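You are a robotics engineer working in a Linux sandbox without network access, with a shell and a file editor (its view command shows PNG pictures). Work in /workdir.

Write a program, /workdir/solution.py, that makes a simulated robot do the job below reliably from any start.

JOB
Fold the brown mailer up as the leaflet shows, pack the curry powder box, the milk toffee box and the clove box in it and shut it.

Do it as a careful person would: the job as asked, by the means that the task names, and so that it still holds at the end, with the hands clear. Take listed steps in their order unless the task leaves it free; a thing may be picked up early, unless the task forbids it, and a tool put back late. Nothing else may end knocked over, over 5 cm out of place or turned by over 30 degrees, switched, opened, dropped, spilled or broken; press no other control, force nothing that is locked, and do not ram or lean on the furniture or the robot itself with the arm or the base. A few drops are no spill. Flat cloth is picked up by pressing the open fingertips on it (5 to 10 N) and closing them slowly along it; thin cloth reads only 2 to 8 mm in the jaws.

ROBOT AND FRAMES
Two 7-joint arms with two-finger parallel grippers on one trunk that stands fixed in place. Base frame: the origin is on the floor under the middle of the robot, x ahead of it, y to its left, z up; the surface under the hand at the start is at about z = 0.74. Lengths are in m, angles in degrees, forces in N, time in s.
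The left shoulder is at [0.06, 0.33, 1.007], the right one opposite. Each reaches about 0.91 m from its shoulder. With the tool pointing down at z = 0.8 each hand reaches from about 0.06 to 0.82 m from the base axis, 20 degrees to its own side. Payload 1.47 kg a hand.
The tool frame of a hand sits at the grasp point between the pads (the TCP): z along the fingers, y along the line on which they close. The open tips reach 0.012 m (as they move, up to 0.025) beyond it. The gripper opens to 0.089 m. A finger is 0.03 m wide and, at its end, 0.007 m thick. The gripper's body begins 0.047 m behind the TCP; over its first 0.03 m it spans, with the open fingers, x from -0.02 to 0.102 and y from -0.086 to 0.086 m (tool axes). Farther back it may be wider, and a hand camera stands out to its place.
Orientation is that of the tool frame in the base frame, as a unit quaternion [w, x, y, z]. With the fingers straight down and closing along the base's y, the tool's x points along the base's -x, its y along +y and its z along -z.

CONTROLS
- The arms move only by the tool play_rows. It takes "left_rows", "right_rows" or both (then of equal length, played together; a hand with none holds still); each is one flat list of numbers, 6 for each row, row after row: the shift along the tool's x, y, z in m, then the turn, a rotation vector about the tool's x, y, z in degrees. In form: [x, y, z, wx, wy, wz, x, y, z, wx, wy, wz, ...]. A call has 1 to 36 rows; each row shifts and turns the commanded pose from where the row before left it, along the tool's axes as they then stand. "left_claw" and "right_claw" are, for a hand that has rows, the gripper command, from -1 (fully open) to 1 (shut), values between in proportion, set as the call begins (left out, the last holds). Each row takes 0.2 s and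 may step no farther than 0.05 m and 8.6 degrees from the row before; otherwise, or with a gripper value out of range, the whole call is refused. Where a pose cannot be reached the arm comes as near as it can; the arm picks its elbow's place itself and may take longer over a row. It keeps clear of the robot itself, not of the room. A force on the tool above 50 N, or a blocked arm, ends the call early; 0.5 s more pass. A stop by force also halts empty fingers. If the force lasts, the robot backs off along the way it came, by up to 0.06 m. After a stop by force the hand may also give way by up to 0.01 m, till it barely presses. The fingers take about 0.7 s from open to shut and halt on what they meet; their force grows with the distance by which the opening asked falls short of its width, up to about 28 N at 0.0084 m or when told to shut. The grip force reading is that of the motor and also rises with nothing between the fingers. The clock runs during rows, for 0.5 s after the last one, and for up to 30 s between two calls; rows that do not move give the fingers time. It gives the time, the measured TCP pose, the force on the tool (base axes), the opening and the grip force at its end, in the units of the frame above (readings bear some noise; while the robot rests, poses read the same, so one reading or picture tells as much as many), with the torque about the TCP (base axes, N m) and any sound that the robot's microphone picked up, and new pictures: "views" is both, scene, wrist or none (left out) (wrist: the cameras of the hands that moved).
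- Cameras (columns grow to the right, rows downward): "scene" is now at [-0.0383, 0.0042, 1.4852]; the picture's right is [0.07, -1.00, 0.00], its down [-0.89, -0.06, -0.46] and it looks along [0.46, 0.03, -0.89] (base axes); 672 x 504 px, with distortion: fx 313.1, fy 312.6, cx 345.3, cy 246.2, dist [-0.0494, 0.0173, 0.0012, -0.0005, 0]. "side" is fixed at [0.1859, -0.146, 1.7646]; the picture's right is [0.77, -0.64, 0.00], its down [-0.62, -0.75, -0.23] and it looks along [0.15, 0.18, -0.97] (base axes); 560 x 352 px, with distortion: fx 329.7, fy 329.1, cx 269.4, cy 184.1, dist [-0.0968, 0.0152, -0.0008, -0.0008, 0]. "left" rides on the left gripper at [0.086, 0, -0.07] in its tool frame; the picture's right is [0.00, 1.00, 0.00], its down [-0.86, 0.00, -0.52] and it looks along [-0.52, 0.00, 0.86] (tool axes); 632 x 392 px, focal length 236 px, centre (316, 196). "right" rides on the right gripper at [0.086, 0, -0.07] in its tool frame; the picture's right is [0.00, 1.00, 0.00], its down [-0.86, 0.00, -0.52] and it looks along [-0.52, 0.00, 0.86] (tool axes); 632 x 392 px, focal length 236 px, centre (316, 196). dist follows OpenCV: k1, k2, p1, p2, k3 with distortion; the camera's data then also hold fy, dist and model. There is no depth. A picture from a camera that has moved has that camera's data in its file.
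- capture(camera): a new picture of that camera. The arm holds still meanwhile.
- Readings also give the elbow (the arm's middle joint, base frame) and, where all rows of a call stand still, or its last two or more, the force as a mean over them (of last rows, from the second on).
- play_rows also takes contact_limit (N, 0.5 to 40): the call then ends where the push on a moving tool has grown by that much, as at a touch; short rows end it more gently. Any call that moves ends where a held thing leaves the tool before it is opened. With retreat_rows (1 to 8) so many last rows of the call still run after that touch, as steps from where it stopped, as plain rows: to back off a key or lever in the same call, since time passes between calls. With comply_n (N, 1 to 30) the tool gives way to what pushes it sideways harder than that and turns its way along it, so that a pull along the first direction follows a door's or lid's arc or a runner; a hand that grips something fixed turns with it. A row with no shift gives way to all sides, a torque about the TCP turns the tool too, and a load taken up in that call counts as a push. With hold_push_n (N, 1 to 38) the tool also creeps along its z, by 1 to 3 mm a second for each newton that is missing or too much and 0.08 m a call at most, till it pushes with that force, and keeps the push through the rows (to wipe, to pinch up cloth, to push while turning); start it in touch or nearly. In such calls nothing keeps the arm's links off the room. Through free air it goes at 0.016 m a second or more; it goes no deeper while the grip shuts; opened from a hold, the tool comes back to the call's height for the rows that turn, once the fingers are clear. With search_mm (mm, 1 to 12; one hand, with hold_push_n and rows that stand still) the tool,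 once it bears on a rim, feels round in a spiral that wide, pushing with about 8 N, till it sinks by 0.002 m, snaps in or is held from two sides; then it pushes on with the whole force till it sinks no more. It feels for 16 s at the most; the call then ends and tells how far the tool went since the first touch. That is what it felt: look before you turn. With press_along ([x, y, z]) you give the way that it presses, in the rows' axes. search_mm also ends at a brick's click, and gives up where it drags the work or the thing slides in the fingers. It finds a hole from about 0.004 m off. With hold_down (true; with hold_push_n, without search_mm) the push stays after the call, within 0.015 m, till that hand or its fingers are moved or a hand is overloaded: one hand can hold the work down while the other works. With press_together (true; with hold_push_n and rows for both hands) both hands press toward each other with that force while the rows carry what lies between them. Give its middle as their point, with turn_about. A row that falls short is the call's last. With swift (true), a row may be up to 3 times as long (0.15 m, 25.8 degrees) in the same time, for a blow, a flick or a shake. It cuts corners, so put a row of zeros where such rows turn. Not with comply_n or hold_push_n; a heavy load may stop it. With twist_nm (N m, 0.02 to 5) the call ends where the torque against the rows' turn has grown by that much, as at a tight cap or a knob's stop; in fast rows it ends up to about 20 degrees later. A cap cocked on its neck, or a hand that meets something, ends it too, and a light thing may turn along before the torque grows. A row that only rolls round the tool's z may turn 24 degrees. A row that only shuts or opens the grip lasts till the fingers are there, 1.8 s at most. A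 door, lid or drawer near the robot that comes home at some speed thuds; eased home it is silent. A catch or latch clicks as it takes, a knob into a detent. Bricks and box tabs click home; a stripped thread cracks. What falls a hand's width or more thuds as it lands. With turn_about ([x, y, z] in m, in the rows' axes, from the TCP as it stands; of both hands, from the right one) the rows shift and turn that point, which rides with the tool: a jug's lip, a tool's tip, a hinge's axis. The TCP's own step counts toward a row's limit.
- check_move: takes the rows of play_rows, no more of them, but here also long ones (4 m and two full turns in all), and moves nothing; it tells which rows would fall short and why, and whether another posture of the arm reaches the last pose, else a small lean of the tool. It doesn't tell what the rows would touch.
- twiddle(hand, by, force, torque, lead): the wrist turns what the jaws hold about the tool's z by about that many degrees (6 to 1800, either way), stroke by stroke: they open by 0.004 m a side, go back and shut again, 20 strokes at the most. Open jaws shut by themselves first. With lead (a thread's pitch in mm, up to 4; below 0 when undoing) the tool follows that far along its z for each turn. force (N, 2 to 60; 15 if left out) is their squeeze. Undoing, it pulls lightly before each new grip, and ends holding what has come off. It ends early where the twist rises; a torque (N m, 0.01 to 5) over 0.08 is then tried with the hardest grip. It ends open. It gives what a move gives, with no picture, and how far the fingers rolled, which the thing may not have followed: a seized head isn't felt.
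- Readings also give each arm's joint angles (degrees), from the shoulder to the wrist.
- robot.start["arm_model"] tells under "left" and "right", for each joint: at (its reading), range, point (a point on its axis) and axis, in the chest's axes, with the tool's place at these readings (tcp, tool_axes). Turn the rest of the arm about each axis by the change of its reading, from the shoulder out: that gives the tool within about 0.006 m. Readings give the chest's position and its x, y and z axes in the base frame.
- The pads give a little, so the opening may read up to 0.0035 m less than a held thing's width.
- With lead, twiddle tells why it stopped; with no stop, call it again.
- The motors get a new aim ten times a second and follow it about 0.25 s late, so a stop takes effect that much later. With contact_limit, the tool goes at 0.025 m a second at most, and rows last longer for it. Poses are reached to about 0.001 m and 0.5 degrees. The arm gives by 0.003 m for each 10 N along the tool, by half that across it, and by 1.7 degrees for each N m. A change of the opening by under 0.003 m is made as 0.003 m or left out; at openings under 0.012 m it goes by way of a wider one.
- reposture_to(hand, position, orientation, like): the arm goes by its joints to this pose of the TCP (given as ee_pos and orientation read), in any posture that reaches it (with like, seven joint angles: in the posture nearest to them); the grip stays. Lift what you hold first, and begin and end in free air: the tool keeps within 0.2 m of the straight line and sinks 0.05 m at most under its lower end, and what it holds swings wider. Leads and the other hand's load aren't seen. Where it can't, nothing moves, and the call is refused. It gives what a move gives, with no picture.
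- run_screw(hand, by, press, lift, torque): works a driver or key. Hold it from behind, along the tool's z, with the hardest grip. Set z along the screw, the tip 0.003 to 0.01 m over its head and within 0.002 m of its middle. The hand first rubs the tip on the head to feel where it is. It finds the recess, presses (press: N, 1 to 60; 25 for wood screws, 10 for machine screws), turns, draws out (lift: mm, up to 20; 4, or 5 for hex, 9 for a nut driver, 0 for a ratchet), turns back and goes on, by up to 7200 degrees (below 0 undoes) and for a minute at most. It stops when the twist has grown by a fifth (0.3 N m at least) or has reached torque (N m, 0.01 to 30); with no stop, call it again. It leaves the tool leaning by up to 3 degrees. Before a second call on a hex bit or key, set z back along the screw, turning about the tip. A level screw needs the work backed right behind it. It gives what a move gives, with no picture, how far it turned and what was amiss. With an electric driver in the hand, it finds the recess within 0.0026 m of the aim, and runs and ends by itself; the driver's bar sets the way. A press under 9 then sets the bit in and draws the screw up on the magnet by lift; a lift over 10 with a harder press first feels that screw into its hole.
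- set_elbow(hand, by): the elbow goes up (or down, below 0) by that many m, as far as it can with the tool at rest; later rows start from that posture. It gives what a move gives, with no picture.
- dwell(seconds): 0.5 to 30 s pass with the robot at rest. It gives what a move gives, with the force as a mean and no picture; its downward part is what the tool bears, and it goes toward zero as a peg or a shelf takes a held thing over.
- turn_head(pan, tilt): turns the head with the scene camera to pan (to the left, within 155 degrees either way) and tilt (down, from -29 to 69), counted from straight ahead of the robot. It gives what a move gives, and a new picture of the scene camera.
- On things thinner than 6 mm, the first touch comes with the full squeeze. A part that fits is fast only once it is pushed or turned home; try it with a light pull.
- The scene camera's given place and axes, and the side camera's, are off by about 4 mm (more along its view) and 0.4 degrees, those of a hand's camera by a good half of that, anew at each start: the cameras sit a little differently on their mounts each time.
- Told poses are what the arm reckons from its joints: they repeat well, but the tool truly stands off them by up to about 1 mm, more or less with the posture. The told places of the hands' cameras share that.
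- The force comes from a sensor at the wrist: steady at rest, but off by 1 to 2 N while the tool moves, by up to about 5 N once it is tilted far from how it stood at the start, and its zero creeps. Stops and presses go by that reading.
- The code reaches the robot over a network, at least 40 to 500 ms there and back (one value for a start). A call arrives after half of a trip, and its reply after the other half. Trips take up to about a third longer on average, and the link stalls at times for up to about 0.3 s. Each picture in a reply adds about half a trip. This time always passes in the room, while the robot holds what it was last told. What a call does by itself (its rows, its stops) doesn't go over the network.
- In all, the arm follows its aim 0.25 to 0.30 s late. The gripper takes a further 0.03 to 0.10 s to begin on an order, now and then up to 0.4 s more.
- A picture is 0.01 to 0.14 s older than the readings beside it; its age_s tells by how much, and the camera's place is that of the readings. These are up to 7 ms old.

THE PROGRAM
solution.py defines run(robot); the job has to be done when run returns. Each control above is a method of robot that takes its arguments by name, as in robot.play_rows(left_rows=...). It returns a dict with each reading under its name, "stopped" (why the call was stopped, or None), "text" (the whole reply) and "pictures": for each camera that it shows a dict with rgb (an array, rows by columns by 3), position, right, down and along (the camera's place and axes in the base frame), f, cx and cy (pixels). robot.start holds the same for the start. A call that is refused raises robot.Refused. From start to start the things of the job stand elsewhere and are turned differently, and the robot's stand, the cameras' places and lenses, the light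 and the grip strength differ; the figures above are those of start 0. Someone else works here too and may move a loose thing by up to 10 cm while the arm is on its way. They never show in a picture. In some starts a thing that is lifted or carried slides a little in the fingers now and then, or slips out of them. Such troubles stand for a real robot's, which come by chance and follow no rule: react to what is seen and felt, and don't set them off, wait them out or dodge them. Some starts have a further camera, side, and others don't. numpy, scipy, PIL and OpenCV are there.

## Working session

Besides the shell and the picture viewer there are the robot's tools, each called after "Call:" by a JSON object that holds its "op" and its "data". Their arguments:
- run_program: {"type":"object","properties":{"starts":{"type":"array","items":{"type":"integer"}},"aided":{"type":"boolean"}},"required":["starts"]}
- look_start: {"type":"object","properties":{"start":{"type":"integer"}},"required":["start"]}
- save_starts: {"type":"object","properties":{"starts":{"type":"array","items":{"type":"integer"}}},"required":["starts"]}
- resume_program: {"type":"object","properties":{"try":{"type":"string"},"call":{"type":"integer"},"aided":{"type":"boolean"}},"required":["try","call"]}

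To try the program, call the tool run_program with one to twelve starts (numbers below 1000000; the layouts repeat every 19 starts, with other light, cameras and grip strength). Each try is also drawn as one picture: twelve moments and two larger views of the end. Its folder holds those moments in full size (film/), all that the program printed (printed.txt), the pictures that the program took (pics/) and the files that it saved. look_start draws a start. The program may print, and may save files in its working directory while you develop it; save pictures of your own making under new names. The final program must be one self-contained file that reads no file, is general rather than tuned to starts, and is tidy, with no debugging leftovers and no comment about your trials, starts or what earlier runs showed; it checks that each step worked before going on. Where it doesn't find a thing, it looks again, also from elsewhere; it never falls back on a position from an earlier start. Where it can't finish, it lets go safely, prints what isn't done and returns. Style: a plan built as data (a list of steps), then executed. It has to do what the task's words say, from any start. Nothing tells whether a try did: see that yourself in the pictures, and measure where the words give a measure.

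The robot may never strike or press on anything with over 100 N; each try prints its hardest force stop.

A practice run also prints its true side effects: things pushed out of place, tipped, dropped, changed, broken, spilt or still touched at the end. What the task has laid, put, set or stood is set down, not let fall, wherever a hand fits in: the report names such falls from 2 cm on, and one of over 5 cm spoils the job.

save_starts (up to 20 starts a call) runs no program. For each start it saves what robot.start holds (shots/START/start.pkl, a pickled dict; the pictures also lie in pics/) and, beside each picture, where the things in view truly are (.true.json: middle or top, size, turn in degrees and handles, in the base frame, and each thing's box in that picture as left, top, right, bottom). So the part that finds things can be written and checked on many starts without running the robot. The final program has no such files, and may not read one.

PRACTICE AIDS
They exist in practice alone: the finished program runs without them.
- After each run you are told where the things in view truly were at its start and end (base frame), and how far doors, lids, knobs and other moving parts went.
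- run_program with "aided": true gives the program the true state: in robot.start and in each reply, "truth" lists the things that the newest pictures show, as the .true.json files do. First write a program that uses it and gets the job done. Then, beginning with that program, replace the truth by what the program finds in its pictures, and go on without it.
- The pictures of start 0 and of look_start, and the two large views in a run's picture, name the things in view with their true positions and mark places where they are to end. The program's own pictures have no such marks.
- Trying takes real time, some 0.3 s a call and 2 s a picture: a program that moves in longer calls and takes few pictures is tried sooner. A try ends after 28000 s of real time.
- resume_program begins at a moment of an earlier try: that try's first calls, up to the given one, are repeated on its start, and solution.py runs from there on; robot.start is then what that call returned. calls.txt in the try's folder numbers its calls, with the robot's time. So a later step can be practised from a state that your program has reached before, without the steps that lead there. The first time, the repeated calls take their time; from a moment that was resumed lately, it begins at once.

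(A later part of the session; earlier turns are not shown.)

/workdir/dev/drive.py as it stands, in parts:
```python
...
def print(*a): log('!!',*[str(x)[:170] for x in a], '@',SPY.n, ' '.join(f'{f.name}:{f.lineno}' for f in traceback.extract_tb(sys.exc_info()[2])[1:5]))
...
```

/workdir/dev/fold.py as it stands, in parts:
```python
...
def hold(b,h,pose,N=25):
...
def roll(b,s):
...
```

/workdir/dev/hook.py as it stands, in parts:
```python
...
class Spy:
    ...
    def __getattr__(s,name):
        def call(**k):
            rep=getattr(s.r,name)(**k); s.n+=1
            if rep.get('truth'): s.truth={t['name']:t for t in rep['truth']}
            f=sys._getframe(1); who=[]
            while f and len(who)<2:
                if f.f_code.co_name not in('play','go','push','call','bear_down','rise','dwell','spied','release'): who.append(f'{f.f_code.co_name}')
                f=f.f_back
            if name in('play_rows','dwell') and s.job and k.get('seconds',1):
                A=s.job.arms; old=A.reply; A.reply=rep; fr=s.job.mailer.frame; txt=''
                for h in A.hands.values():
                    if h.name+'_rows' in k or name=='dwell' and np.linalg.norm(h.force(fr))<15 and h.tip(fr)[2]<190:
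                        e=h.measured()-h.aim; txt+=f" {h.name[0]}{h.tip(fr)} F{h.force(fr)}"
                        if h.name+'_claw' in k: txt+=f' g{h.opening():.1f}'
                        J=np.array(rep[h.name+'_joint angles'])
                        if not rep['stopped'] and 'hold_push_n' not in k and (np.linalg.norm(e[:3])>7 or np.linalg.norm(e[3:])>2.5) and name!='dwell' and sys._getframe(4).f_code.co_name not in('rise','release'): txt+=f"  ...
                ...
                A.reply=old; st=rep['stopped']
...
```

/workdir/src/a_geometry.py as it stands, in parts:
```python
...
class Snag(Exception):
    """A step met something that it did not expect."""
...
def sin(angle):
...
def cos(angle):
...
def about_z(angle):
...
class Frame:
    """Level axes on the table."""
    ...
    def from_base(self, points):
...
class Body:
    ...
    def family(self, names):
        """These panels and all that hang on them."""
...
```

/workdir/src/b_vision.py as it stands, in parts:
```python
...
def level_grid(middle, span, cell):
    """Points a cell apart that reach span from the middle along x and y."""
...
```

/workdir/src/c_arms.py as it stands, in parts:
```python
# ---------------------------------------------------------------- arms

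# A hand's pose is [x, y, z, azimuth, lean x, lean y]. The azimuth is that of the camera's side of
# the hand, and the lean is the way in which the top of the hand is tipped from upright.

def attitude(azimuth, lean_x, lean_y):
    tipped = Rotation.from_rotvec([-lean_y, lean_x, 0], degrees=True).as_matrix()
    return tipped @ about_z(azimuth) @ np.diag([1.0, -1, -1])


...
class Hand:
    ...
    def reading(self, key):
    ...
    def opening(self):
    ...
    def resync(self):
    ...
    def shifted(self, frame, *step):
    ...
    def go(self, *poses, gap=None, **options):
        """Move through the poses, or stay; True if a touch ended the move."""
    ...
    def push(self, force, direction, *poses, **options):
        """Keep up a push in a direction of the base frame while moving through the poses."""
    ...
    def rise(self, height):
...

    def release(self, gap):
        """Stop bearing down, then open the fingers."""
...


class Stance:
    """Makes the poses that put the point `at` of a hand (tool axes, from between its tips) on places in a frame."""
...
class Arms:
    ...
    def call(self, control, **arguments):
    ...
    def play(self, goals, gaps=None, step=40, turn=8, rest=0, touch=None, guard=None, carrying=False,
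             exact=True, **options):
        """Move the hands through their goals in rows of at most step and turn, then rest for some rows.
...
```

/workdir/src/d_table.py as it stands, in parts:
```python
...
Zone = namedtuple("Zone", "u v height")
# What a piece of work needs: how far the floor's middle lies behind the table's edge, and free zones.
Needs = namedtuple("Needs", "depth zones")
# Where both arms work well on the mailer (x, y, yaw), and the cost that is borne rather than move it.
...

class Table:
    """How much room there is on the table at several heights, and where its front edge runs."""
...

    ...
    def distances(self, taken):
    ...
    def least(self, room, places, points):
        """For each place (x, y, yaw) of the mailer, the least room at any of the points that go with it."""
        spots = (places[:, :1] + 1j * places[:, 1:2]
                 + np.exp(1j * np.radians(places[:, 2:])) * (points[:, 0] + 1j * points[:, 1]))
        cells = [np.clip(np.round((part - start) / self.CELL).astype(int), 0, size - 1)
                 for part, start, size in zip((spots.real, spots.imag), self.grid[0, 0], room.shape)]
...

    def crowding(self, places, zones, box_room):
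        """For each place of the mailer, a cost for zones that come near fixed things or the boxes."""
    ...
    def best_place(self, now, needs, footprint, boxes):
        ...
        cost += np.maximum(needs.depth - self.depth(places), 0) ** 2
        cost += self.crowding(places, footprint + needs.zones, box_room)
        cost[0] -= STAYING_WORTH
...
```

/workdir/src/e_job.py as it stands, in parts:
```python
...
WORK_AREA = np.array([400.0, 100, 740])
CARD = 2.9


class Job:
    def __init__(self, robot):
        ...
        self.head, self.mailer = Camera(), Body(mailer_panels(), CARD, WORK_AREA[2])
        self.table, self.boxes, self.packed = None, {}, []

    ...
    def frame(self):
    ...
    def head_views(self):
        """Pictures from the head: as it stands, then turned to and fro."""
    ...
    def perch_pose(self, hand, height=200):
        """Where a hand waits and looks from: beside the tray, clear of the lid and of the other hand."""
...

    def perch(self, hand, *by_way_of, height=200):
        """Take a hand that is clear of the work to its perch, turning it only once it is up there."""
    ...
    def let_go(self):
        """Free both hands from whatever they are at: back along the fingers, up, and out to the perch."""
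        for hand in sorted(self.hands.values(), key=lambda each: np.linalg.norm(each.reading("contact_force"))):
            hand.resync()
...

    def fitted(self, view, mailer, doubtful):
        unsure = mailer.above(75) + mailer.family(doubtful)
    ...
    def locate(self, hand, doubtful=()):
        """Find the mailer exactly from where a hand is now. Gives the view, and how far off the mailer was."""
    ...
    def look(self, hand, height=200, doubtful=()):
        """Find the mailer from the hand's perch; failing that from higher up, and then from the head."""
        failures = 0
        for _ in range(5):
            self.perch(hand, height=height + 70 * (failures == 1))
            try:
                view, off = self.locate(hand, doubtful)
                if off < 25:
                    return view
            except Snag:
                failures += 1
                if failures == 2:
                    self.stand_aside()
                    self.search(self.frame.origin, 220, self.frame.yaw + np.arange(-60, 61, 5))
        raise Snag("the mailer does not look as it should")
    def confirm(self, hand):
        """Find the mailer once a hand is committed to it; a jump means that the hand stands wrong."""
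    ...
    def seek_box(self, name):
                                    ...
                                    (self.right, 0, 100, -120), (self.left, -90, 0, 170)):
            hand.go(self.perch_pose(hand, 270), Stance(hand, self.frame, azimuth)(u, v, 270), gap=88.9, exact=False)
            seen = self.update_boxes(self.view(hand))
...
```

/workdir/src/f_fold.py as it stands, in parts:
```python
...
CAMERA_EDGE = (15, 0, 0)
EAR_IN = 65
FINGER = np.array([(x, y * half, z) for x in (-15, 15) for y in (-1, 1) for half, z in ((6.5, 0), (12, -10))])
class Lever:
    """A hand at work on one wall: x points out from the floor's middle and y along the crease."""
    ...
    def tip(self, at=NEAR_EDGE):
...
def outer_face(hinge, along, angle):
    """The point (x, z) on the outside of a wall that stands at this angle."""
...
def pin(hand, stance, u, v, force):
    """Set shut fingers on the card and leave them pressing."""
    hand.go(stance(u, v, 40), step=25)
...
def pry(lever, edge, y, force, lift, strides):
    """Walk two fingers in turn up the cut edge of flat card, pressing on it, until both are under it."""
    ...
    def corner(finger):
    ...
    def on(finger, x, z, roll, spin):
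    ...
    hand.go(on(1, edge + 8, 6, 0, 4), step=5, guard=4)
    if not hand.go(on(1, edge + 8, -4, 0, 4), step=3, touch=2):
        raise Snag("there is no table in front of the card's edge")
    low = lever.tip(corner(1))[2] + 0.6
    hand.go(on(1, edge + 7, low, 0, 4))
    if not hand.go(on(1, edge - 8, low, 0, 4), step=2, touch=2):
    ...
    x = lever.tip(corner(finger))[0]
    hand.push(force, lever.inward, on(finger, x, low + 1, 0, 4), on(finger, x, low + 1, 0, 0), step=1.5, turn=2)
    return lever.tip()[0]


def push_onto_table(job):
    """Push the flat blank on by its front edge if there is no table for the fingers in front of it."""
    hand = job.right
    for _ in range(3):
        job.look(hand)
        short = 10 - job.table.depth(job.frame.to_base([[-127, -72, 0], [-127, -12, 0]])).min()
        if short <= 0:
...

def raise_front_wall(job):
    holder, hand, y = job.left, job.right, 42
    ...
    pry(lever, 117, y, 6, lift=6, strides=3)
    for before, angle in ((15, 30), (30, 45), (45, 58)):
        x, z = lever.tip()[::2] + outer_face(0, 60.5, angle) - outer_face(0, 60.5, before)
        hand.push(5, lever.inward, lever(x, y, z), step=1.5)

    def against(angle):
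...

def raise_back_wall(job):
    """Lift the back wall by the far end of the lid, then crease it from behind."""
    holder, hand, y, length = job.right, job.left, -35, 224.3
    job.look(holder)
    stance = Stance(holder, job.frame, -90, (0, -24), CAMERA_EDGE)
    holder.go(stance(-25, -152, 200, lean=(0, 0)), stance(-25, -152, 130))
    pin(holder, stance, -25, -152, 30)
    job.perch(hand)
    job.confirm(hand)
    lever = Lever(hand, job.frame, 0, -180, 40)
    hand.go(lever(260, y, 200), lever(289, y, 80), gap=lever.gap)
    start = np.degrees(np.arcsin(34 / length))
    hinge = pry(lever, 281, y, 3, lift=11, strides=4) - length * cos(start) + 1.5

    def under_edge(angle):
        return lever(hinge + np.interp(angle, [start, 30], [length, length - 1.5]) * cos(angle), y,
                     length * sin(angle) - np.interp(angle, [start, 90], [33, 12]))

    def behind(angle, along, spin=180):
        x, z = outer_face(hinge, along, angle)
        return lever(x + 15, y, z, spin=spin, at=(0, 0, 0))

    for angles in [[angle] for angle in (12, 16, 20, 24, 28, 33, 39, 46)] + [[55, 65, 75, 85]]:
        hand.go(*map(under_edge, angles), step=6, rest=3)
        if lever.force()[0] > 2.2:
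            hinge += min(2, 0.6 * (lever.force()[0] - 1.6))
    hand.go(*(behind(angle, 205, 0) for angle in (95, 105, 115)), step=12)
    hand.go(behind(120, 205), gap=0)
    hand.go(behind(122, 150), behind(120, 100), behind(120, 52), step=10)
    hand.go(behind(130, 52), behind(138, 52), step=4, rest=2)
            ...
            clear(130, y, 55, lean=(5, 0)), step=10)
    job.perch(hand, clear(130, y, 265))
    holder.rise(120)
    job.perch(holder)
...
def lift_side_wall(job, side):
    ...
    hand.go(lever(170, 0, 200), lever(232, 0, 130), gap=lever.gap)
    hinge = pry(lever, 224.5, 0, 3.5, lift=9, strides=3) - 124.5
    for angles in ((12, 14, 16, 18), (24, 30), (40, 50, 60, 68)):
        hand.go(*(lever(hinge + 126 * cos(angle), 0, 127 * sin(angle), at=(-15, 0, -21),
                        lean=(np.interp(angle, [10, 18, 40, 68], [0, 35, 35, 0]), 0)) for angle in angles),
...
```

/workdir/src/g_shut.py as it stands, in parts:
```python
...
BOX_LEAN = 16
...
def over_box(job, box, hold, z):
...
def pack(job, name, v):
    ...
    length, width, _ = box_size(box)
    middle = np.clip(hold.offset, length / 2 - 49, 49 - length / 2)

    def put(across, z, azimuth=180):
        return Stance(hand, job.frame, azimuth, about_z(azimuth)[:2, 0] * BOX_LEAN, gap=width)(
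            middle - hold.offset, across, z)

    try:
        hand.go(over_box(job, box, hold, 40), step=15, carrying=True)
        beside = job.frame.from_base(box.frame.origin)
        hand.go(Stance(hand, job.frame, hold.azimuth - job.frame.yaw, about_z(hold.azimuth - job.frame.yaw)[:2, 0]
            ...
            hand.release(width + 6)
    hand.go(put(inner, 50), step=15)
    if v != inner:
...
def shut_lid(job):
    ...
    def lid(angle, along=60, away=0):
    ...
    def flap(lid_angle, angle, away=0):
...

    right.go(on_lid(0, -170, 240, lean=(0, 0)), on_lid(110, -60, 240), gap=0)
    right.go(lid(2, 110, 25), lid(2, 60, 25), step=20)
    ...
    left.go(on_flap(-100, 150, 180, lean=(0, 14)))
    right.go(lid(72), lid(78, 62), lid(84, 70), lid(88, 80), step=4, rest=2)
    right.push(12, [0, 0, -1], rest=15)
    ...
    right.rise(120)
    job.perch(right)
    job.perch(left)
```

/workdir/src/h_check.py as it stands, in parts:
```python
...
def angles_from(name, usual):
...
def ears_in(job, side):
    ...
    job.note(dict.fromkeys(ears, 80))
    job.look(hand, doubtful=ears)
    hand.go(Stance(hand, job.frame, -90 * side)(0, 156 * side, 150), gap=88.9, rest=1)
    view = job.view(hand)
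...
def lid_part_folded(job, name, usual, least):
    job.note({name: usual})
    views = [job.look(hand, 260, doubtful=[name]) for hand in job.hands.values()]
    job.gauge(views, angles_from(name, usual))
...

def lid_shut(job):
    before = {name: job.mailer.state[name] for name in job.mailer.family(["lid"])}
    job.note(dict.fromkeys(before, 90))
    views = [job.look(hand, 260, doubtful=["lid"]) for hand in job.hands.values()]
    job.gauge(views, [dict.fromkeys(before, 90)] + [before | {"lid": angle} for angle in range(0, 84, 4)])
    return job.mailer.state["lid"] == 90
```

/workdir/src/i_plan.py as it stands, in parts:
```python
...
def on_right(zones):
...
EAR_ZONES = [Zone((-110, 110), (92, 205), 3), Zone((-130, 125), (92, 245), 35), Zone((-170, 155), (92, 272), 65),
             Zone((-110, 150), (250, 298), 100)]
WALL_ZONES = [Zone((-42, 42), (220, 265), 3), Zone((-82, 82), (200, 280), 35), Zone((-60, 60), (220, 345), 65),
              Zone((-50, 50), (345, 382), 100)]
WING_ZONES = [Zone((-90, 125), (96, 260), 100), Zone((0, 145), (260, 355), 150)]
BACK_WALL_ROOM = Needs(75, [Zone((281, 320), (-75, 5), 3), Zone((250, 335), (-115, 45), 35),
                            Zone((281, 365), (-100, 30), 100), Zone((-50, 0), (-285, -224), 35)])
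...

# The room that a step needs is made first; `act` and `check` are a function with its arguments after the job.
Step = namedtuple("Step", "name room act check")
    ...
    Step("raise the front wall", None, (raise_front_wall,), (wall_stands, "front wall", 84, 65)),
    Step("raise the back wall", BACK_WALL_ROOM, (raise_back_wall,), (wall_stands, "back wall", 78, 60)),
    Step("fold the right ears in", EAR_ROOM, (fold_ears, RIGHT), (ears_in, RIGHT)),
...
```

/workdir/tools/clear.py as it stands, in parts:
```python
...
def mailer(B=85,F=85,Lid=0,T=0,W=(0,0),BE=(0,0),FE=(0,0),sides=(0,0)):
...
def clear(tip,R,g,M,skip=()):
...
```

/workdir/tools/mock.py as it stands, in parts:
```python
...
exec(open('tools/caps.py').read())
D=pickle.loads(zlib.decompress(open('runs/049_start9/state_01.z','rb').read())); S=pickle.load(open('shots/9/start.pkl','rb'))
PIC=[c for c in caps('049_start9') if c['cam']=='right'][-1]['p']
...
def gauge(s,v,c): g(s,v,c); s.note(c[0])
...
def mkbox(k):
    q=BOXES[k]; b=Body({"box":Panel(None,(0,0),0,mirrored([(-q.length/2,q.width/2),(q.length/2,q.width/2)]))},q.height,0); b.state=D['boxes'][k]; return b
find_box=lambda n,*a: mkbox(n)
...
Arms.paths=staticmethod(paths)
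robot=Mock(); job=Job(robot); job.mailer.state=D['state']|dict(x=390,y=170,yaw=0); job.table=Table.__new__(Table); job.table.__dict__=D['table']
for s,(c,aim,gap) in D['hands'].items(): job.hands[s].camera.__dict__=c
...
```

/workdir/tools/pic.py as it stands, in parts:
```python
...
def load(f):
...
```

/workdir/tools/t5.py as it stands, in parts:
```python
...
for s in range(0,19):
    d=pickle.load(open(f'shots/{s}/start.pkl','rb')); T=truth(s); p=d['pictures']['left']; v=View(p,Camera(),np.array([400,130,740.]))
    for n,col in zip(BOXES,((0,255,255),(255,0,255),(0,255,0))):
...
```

View /workdir/pics/a.png

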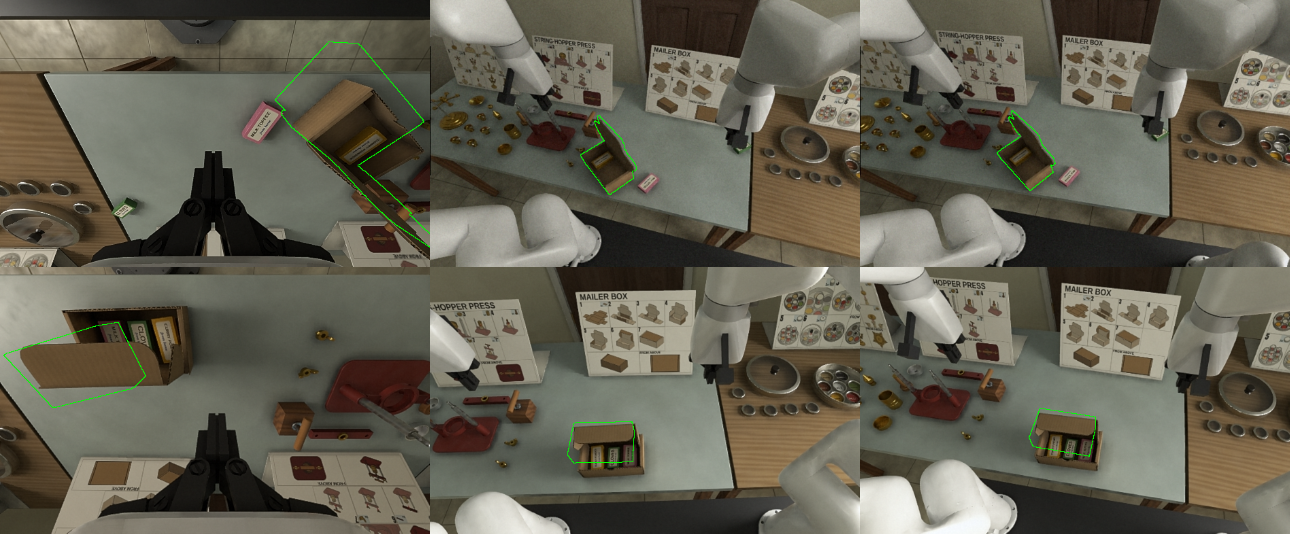

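```bash
cd /workdir && python3 - <<'E'
import pickle,numpy as np
print([ (tuple(np.round(pickle.load(open(f'shots/{s}/start.pkl','rb'))[h+'_joint angles'])[[1,3,4,5,6]].astype(int).tolist())) for s in range(0,19,3) for h in('left','right')])
def sub(f,*pairs):
    s=open('src/'+f).read()
    for a,b in zip(pairs[::2],pairs[1::2]):
        assert s.count(a)==1,(f,a,s.count(a)); s=s.replace(a,b)
    open('src/'+f,'w').write(s)
open('tools/sub.py','w').write('''def sub(f,*pairs):
    s=open('/workdir/src/'+f).read()
    for a,b in zip(pairs[::2],pairs[1::2]):
        assert s.count(a)==1,(f,a,s.count(a)); s=s.replace(a,b)
    open('/workdir/src/'+f,'w').write(s)
def cut(f,a,b,new=''):
    s=open('/workdir/src/'+f).read(); assert s.count(a)==1,(a,s.count(a)); i=s.index(a); j=s.index(b,i+1) if b else len(s)
    open('/workdir/src/'+f,'w').write(s[:i]+new+s[j:])
''')
exec(open('tools/sub.py').read())
sub('c_arms.py','''    def release(self, gap):''','''    def twisted(self):
        """Whether the wrist is bent backward, which leaves the upright hand little room to turn."""
        return self.reading("joint angles")[5] < 0

    def reposture(self, pose):
        turn = np.roll(Rotation.from_matrix(attitude(*pose[3:])).as_quat(), 1)
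        self.arms.call("reposture_to", hand=self.name, position=(pose[:3] / 1000).tolist(),
                       orientation=turn.tolist(), like=EASY_JOINTS)
        self.aim = pose
        self.resync()

    def release(self, gap):''',
'''def attitude(azimuth''','''EASY_JOINTS = [50, -30, -20, 122, -10, 86, -145]


def attitude(azimuth''',
'''# ---------------------------------------------------------------- arms

# A hand's pose is [x, y, z, azimuth, lean x, lean y]. The azimuth is that of the camera's side of
# the hand, and the lean is the way in which the top of the hand is tipped from upright.

''','''# ---------------------------------------------------------------- arms

''',
'''    tipped = Rotation.from_rotvec([-lean_y''','''    """The tool's axes. A hand's pose is [x, y, z, azimuth, lean x, lean y].

    The azimuth is that of the camera's side of the hand, and the lean is the way in which the top
    of the hand is tipped from upright.
    """
    tipped = Rotation.from_rotvec([-lean_y''')
cut('e_job.py','    def perch(self, hand, *by','    def fitted(','''    def aside_pose(self, hand):
        return Stance(hand, Frame(*self.frame.origin, 0), -180 * hand.side)(0, 270 * hand.side, 320)

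    def perch(self, hand, *by_way_of, height=200):
        """Take a hand that is clear of the work to its perch, turning it only once it is up there."""
        goal, last = self.perch_pose(hand, height), by_way_of[-1] if by_way_of else hand.aim
        if not by_way_of and not hand.gap and np.linalg.norm(goal - last) < 8:
            return
        hand.go(*by_way_of, np.array([*goal[:2], max(goal[2], last[2]), last[3], 0, 0]), gap=0, exact=False)
        if hand.twisted():
            hand.go(np.array([*self.aside_pose(hand)[:3], *hand.aim[3:]]), exact=False)
            hand.reposture(self.aside_pose(hand))
        if np.linalg.norm(goal - hand.aim) > 3:
            hand.go(goal, exact=False)

    def let_go(self):
        """Free both hands from whatever they are at, and find the mailer again from above all of it."""
        for hand in sorted(self.hands.values(), key=lambda each: np.linalg.norm(each.reading("contact_force"))):
            hand.resync()
            if hand.tip(self.frame)[2] < 235:
                gripping = hand.opening() > hand.gap + 0.8
                hand.release(min(hand.opening() + 16 * gripping, 88))
                back = hand.aim - [*(70 * attitude(*hand.aim[3:])[:, 2]), 0, 0, 0]
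                hand.go(back, step=10, exact=False)
                hand.rise(max(HIGH - hand.tip(self.frame)[2], 8))
            self.perch(hand, height=HIGH)

    def stand_aside(self):
        self.arms.play({hand: [np.array([*hand.aim[:2], self.aside_pose(hand)[2], *hand.aim[3:]]), self.aside_pose(hand)]
                        for hand in self.hands.values()}, exact=False)

    def search(self, middle, span, yaws):
        """Find the mailer roughly, from the head."""
        best = (0.35, None)
        for view in self.head_views():
            best = max(best, search(self.mailer, view, middle, span, yaws), key=lambda trial: trial[0])
            if best[0] > 0.6:
                break
        if best[1] is None:
            raise Snag("the mailer is not to be seen")
        self.mailer = best[1]

''')
sub('e_job.py','CARD = 2.9\n','CARD = 2.9\nHIGH = 270\n',
'''        """Free both hands from whatever they are at, and find the mailer again from above all of it."""''','''        """Free both hands from whatever they are at: back along the fingers, then up above everything."""''',
'''        failures = 0
        for _ in range(5):
            self.perch(hand, height=height + 70 * (failures == 1))
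            try:
                view, off = self.locate(hand, doubtful)
                if off < 25:
                    return view
            except Snag:
                failures += 1
''','''        failures = 0
        for _ in range(6):
            high = self.lost
            self.perch(hand, height=HIGH if high else height)
            try:
                view, off = self.locate(hand, doubtful)
                self.lost = False
                if off < 25 and (failures or not high):
                    return view
            except Snag:
                failures, self.lost = failures + 1, True
''',
'''        self.table, self.boxes, self.packed = None, {}, []''','''        self.table, self.boxes, self.packed, self.lost = None, {}, [], False''',
'''        for hand in sorted(self.hands.values(), key=lambda each''','''        self.lost = True
        for hand in sorted(self.hands.values(), key=lambda each''',
'''hand.go(self.perch_pose(hand, 270), Stance(hand, self.frame, azimuth)(u, v, 270), gap''','''hand.go(self.perch_pose(hand, HIGH), Stance(hand, self.frame, azimuth)(u, v, HIGH), gap''')
# ---- table: reach
sub('d_table.py','''# What a piece of work needs: how far the floor's middle lies behind the table's edge, and free zones.
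Needs = namedtuple("Needs", "depth zones")''','''# What a piece of work needs: how far the floor's middle lies behind the table's edge, free zones, and
# places (u, v, distance) of the left hand that must lie at least that far from its shoulder.
Needs = namedtuple("Needs", "depth zones cramped")
LEFT_SHOULDER = 60 + 330j''',
'''        spots = (places[:, :1] + 1j * places[:, 1:2]
                 + np.exp(1j * np.radians(places[:, 2:])) * (points[:, 0] + 1j * points[:, 1]))
''','''        spots = carried(places, points)
''',
'''class Table:''','''def carried(places, points):
    """For each place (x, y, yaw) of the mailer, where its points (u, v) lie, as complex numbers."""
    return (places[:, :1] + 1j * places[:, 1:2]
            + np.exp(1j * np.radians(places[:, 2:])) * (points[:, 0] + 1j * points[:, 1]))


class Table:''',
'''        """For each place (x, y, yaw) of the mailer, the least room''','''        """For each place of the mailer, the least room''',
'''        cost += self.crowding(places, footprint + needs''','''        cramped = np.array(needs.cramped)
        cost += np.sum(np.maximum(cramped[:, 2] - abs(carried(places, cramped) - LEFT_SHOULDER), 0) ** 2, 1)
        cost += self.crowding(places, footprint + needs''')
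cut('i_plan.py','BACK_WALL_ROOM =','# The room that','''LEFT_GRIP = [(-10, 92, 250)]
BACK_WALL_ROOM = Needs(75, [Zone((281, 320), (-75, 5), 3), Zone((250, 335), (-115, 45), 35),
                            Zone((281, 365), (-100, 30), 100), Zone((-75, 55), (-250, -224), 35)], [(-20, 150, 170)])
EAR_ROOM = Needs(90, EAR_ZONES + on_right(EAR_ZONES), [(-87, 125, 202), (-87, 155, 195)])
LEFT_WALL_ROOM = Needs(90, WALL_ZONES + [Zone((120, 225), (-200, -20), 150)], LEFT_GRIP + [(0, 160, 235)])
RIGHT_WALL_ROOM = Needs(90, on_right(WALL_ZONES), LEFT_GRIP)
PACKING_ROOM = Needs(90, [Zone((-100, 150), (-170, -92), 3)], LEFT_GRIP)
LID_ROOM = Needs(90, WING_ZONES + on_right(WING_ZONES) + [Zone((57, 230), (-100, 20), 150)], LEFT_GRIP + [(-65, 0, 235)])

''')
sub('i_plan.py','"back wall", 78, 60)','"back wall", 78, 65)')
# ---- fold
cut('f_fold.py','def push_onto_table','def raise_front_wall')
sub('f_fold.py','    push_onto_table(job)\n','    job.look(hand)\n',
'''    if not hand.go(on(1, edge + 8, -4, 0, 4), step=3, touch=2):
        raise Snag("there is no table in front of the card's edge")
    low = lever.tip(corner(1))[2] + 0.6
''','''    on_table = hand.go(on(1, edge + 8, -2.5, 0, 4), step=3, touch=2, exact=False)
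    low = lever.tip(corner(1))[2] + 0.6 if on_table else 0.8
''',
'''"""Set shut fingers on the card''','''"""Set the fingertips on the card''','EAR_IN = 65','EAR_IN = 55',
'''    hand.push(force, lever.inward, on(finger, x, low + 1, 0, 4), on(finger, x, low + 1, 0, 0), step=1.5, turn=2)
    return lever.tip()[0]
''','''    hand.push(force, lever.inward, on(finger, x, low + 1, 0, 4), on(finger, x, low + 1, 0, 0), step=1.5, turn=2)


def lift_edge(lever, y, length, force, angles):
    """Raise the edge that leans on the fingers through these angles about its crease, keeping a light push on it."""
    for before, angle in zip(angles, angles[1:]):
        x, z = lever.tip()[::2] + outer_face(0, length, angle) - outer_face(0, length, before)
        lever.hand.push(force, lever.inward, lever(x, y, z), step=length / 40)
''',
'''    for before, angle in ((15, 30), (30, 45), (45, 58)):
        x, z = lever.tip()[::2] + outer_face(0, 60.5, angle) - outer_face(0, 60.5, before)
        hand.push(5, lever.inward, lever(x, y, z), step=1.5)
''','''    lift_edge(lever, y, 60.5, 5, (15, 30, 45, 58))
''',
'''    hinge = pry(lever, 224.5, 0, 3.5, lift=9, strides=3) - 124.5
''','''    pry(lever, 224.5, 0, 3.5, lift=9, strides=3)
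    hinge = lever.tip()[0] - 124.5
''','step=length / 40)','step=1 + length / 120)')
cut('f_fold.py','def raise_back_wall','    hand.go(*(behind(angle, 205, 0)','''def raise_back_wall(job):
    """Lift the back wall by the far end of the lid, then crease it from behind."""
    holder, hand, y, hinge, length = job.right, job.left, -35, 55, 224.3
    job.look(holder)
    stance = Stance(holder, job.frame, -90, (0, -24), CAMERA_EDGE, gap=60)
    holder.go(stance(-10, -176, 200, lean=(0, 0)), stance(-10, -176, 130), gap=60)
    pin(holder, stance, -10, -176, 30)
    job.perch(hand)
    job.confirm(hand)
    lever, angle = Lever(hand, job.frame, 0, -180, 40), job.mailer.state["back wall"]

    def under_edge(angle, away=0):
        return lever(hinge + length * cos(angle) + away, y, length * sin(angle) - np.interp(angle, [45, 90], [24, 14]))

    def behind(angle, along, spin=180):
        x, z = outer_face(hinge, along, angle)
        return lever(x + 15, y, z, spin=spin, at=(0, 0, 0))

    above = max(200, length * sin(angle) + 45)
    hand.go(lever(-20, 165, above), lever(hinge + length * cos(angle) + 20, y, above), gap=lever.gap)
    if angle < 10:
        pry(lever, 281, y, 3, lift=11, strides=3)
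    else:
        hand.go(under_edge(angle, 20), step=10)
    if angle < 45:
        lift_edge(lever, y, length, 2, [max(angle, 7) - 0.5, *np.linspace(max(angle, 7), 45, 6)])
        angle = np.degrees(np.arccos(np.clip((lever.tip()[0] - hinge) / length, 0, 1)))
    hand.go(*map(under_edge, np.linspace(angle + 5, 85, 5)), step=6, rest=3)
''')
sub('f_fold.py','''    job.perch(hand, clear(130, y, 265))
    holder.rise(120)''','''    job.perch(hand, clear(130, y, 265))
    holder.rise(130)''')
# ---- checks
sub('h_check.py','''    job.look(hand, doubtful=ears)
    hand.go''','''    job.gauge([job.look(hand, doubtful=ears)], angles_from("back wall", job.mailer.state["back wall"]))
    hand.go''')
cut('h_check.py','def lid_shut',None,'''def lid_shut(job):
    views = [job.look(hand, HIGH, doubtful=["lid"]) for hand in job.hands.values()]
    ajar = [{"lid": lid, "flap": flap} for lid in range(0, 84, 4) for flap in (60, 75)]
    job.gauge(views, [dict.fromkeys(job.mailer.family(["lid"]), 90)] + ajar)
    return job.mailer.state["lid"] == 90
''')
sub('h_check.py','job.look(hand, 260, doubtful=[name])','job.look(hand, HIGH, doubtful=[name])')
# ---- pack
cut('g_shut.py','    try:\n        hand.go(over_box(job, box, hold, 40)','    hand.go(put(inner, 50), step=15)','''    def set_down():
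        hand.go(hand.shifted(job.frame, 0, 0, 5 - hand.tip(job.frame)[2]), step=3, touch=2, carrying=True, exact=False)
        hand.release(width + 6)

    del job.boxes[name]
    taken, beside = hold.azimuth - job.frame.yaw, job.frame.from_base(box.frame.origin)
    way = [over_box(job, box, hold, 40), put(min(beside[1], -250), 40, taken, beside[0]),
           put(-250 - 65 * (taken < 150), 40, taken, -20), put(-250 - 65 * (taken < 150), 40, u=-20), put(-200, 84)]
    hand.go(way[0], step=15, carrying=True)
    hand.go(*way[1:], step=25, carrying=True)
    try:
        job.locate(job.left)
        hand.go(put(-200, 84), put(inner, 84), step=25, carrying=True)
        hand.go(put(inner, 20), step=5, guard=4, carrying=True)
    except Snag:
        if hand.opening() > width - 6:
            hand.go(hand.shifted(job.frame, 0, 0, 90 - hand.tip(job.frame)[2]), *reversed(way), step=20, carrying=True)
            set_down()
        raise
    set_down()
''')
sub('g_shut.py','''    def put(across, z, azimuth=180):
        return Stance(hand, job.frame, azimuth, about_z(azimuth)[:2, 0] * BOX_LEAN, gap=width)(
            middle - hold.offset, across, z)
''','''    def put(across, z, azimuth=180, u=middle - hold.offset):
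        return Stance(hand, job.frame, azimuth, about_z(azimuth)[:2, 0] * BOX_LEAN, gap=width)(u, across, z)
''','middle = np.clip(hold.offset, length / 2 - 49, 49 - length / 2)','middle = np.clip(hold.offset, length / 2 - 40, 48 - length / 2)')
cut('g_shut.py','    right.go(on_lid(0, -170','    right.go(lid(72)','''    start, bent = job.mailer.state["lid"] + 2, job.mailer.state["flap"]
    right.go(on_lid(0, -170, 240, lean=(0, 0)), on_lid(110, -60, 240), gap=0)
    right.go(lid(start, 110, 25), lid(start, 60, 25), step=20)
    right.go(lid(start, 60, 6), step=8)
    left.go(on_flap(-40, 150, 230, lean=(0, 0)), flap(start, bent, 30), gap=0, step=25)
    left.go(flap(start, bent, 8), step=8)
    left.go(*(flap(start, angle) for angle in np.linspace(bent, 94, 4)), step=5, rest=2)
    for angles in np.array_split(np.linspace(start, 68, 13)[1:], 4):
        job.arms.play({left: [flap(angle, np.interp(angle, [25, 54, 62, 68], [95, 112, 112, 108])) for angle in angles],
                       right: [lid(angle, away=np.interp(angle, [25, 50], [4, 0])) for angle in angles]}, step=5, rest=2)
    left.go(flap(68, 100), flap(68, 100, 14), step=5, rest=2)
    job.perch(left, on_flap(-85, 10, 130), on_flap(-40, 130, 200, lean=(0, 10)))
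''')
sub('g_shut.py','    job.perch(right)\n    job.perch(left)\n','    job.perch(right)\n')
E
python3 - <<'E'
s=open('/workdir/tools/mock.py').read()
s=s.replace("runs/049_start9/state_01.z","runs/051_start9/state_01.z").replace("b.state=D['boxes'][k]; return b","b.state=D['boxes'][k][0]; return b")
s=s.replace("job.table.__dict__=D['table']","T=job.table; T.__dict__=D['table']; T.grid=level_grid(T.grid,600,T.CELL); T.room={k:T.distances(np.unpackbits(v)[:len(T.grid)**2].reshape(len(T.grid),-1)>0) for k,v in T.room.items()}")
open('/workdir/tools/mock.py','w').write(s)
E
python3 tools/mock.py; cat tools/swept.py | head -40
```

```text
[(-22, 115, -14, 83, -145), (-32, 111, -33, 72, -156), (-22, 124, -6, 78, -156), (-7, 118, -2, 69, -150), (-31, 125, -27, 74, -149), (-10, 112, -4, 77, -149), (-19, 119, -5, 79, -155), (-10, 115, -5, 75, -149), (-10, 116, -4, 73, -149), (-46, 120, -36, 90, -135), (-19, 117, -5, 81, -140), (-36, 124, -25, 84, -139), (-36, 124, -20, 87, -145), (-8, 122, -2, 66, -151)]
1 True 29 [390 170   0]; 2 True 44 [302 170   0]; 3 True 33 [350 138   0]; 4 True 26 [350 138   0]; 5 True 60 [350 138   0]; 6 True 56 [390 186   0]; 7 True 20 [390 186   0]; 8 True 20 [390 186   0]; 9 True 16 [390 186   0]; 10 True 26 [350 170   4]; 11 True 20 [350 170   4]; 12 True 27 [350 170   4]; 13 True 25 [350 170   4]; 406 3314
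exec(open('tools/caps.py').read())
import clear
R=pickle.load(open('/tmp/rows.pkl','rb')); ims=[]
def cloud(g):
    P=[]
    for n,x0,x1,y0,y1,h0,h1 in clear.hand(g):
        P+=[(x,y,-h) for x in np.linspace(x0,x1,int((x1-x0)/4)+2) for y in np.linspace(y0,y1,int((y1-y0)/4)+2) for h in np.linspace(h0,h1,int((h1-h0)/6)+2) if x in(x0,x1) or y in(y0,y1) or h==h0]
    return np.array(P)
C={}
for st in (1,2,3,4,5,6,10,11,12,13):
    Z=np.full((160,180),999.)
    for s,fn,ln,h,P,g,state in R:
        if s!=st or fn in('make_room','grip_front_wall'): continue
        fr=Frame(state['x'],state['y'],state['z'],state['yaw']); g=round(g/10)*10; c=C.setdefault(g,None); c=C[g]=cloud(g) if c is None else c
        for p in P:
            q=fr.from_base(p[:3]+(c+[0,0,finger_reach(g)])@attitude(*p[3:]).T)
            i=np.clip(((450-q[:,0])/5).astype(int),0,159); j=np.clip(((450-q[:,1])/5).astype(int),0,179); np.minimum.at(Z,(i,j),q[:,2])
    col=np.array([(0,0,255),(0,140,255),(0,220,220),(0,200,0),(255,200,100),(230,210,210),(255,255,255)],np.uint8)
    im=cv2.resize(col[np.digitize(Z,[40,70,105,155,220,300])],None,fx=2,fy=2,interpolation=0)
    for u in range(-300,401,100): cv2.line(im,(0,int((450-u)*.4)),(360,int((450-u)*.4)),(90,90,90),1)
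    for v in range(-400,401,100): cv2.line(im,(int((450-v)*.4),0),(int((450-v)*.4),320),(90,90,90),1)
    cv2.rectangle(im,(int((450-96)*.4),int((450-56)*.4)),(int((450+96)*.4),int((450+56)*.4)),(0,0,0),2)
    cv2.putText(im,PLAN[st].name,(2,14),0,.5,(0,0,0),1); ims.append(im[:290])
cv2.imwrite('pics/a.png',np.vstack([np.hstack((ims+[ims[0]*0]*2)[i:i+4]) for i in(0,4,8)]))
```

```bash
cd /workdir && ls && wc -l src/*.py dev/hook.py dev/drive.py && cat tools/b.sh tools/sum.sh
```

```text
__pycache__
dev
pics
runs
shots
solution.py
src
start0
tools
  155 src/a_geometry.py
  230 src/b_vision.py
  190 src/c_arms.py
  113 src/d_table.py
  182 src/e_job.py
  371 src/f_fold.py
  224 src/g_shut.py
   67 src/h_check.py
   71 src/i_plan.py
   52 dev/hook.py
   54 dev/drive.py
 1709 total
cd /workdir; cat src/*.py "$@" > solution.py; python3 -m py_compile solution.py
# usage: sum.sh runnumber [width] : short report of each start of a run
cd /workdir; for R in runs/$(printf %03d $1)_*; do echo "#### $R"; grep -h "^==\|ERR\|STOP\|Snag\|Error\|^!!" $R/log.txt | grep -v "^== [0-9]" | cut -c1-${2:-170}; grep "^== [0-9]" $R/log.txt | tail -1; tail -n 1 $R/log.txt | cut -c1-200; done
```

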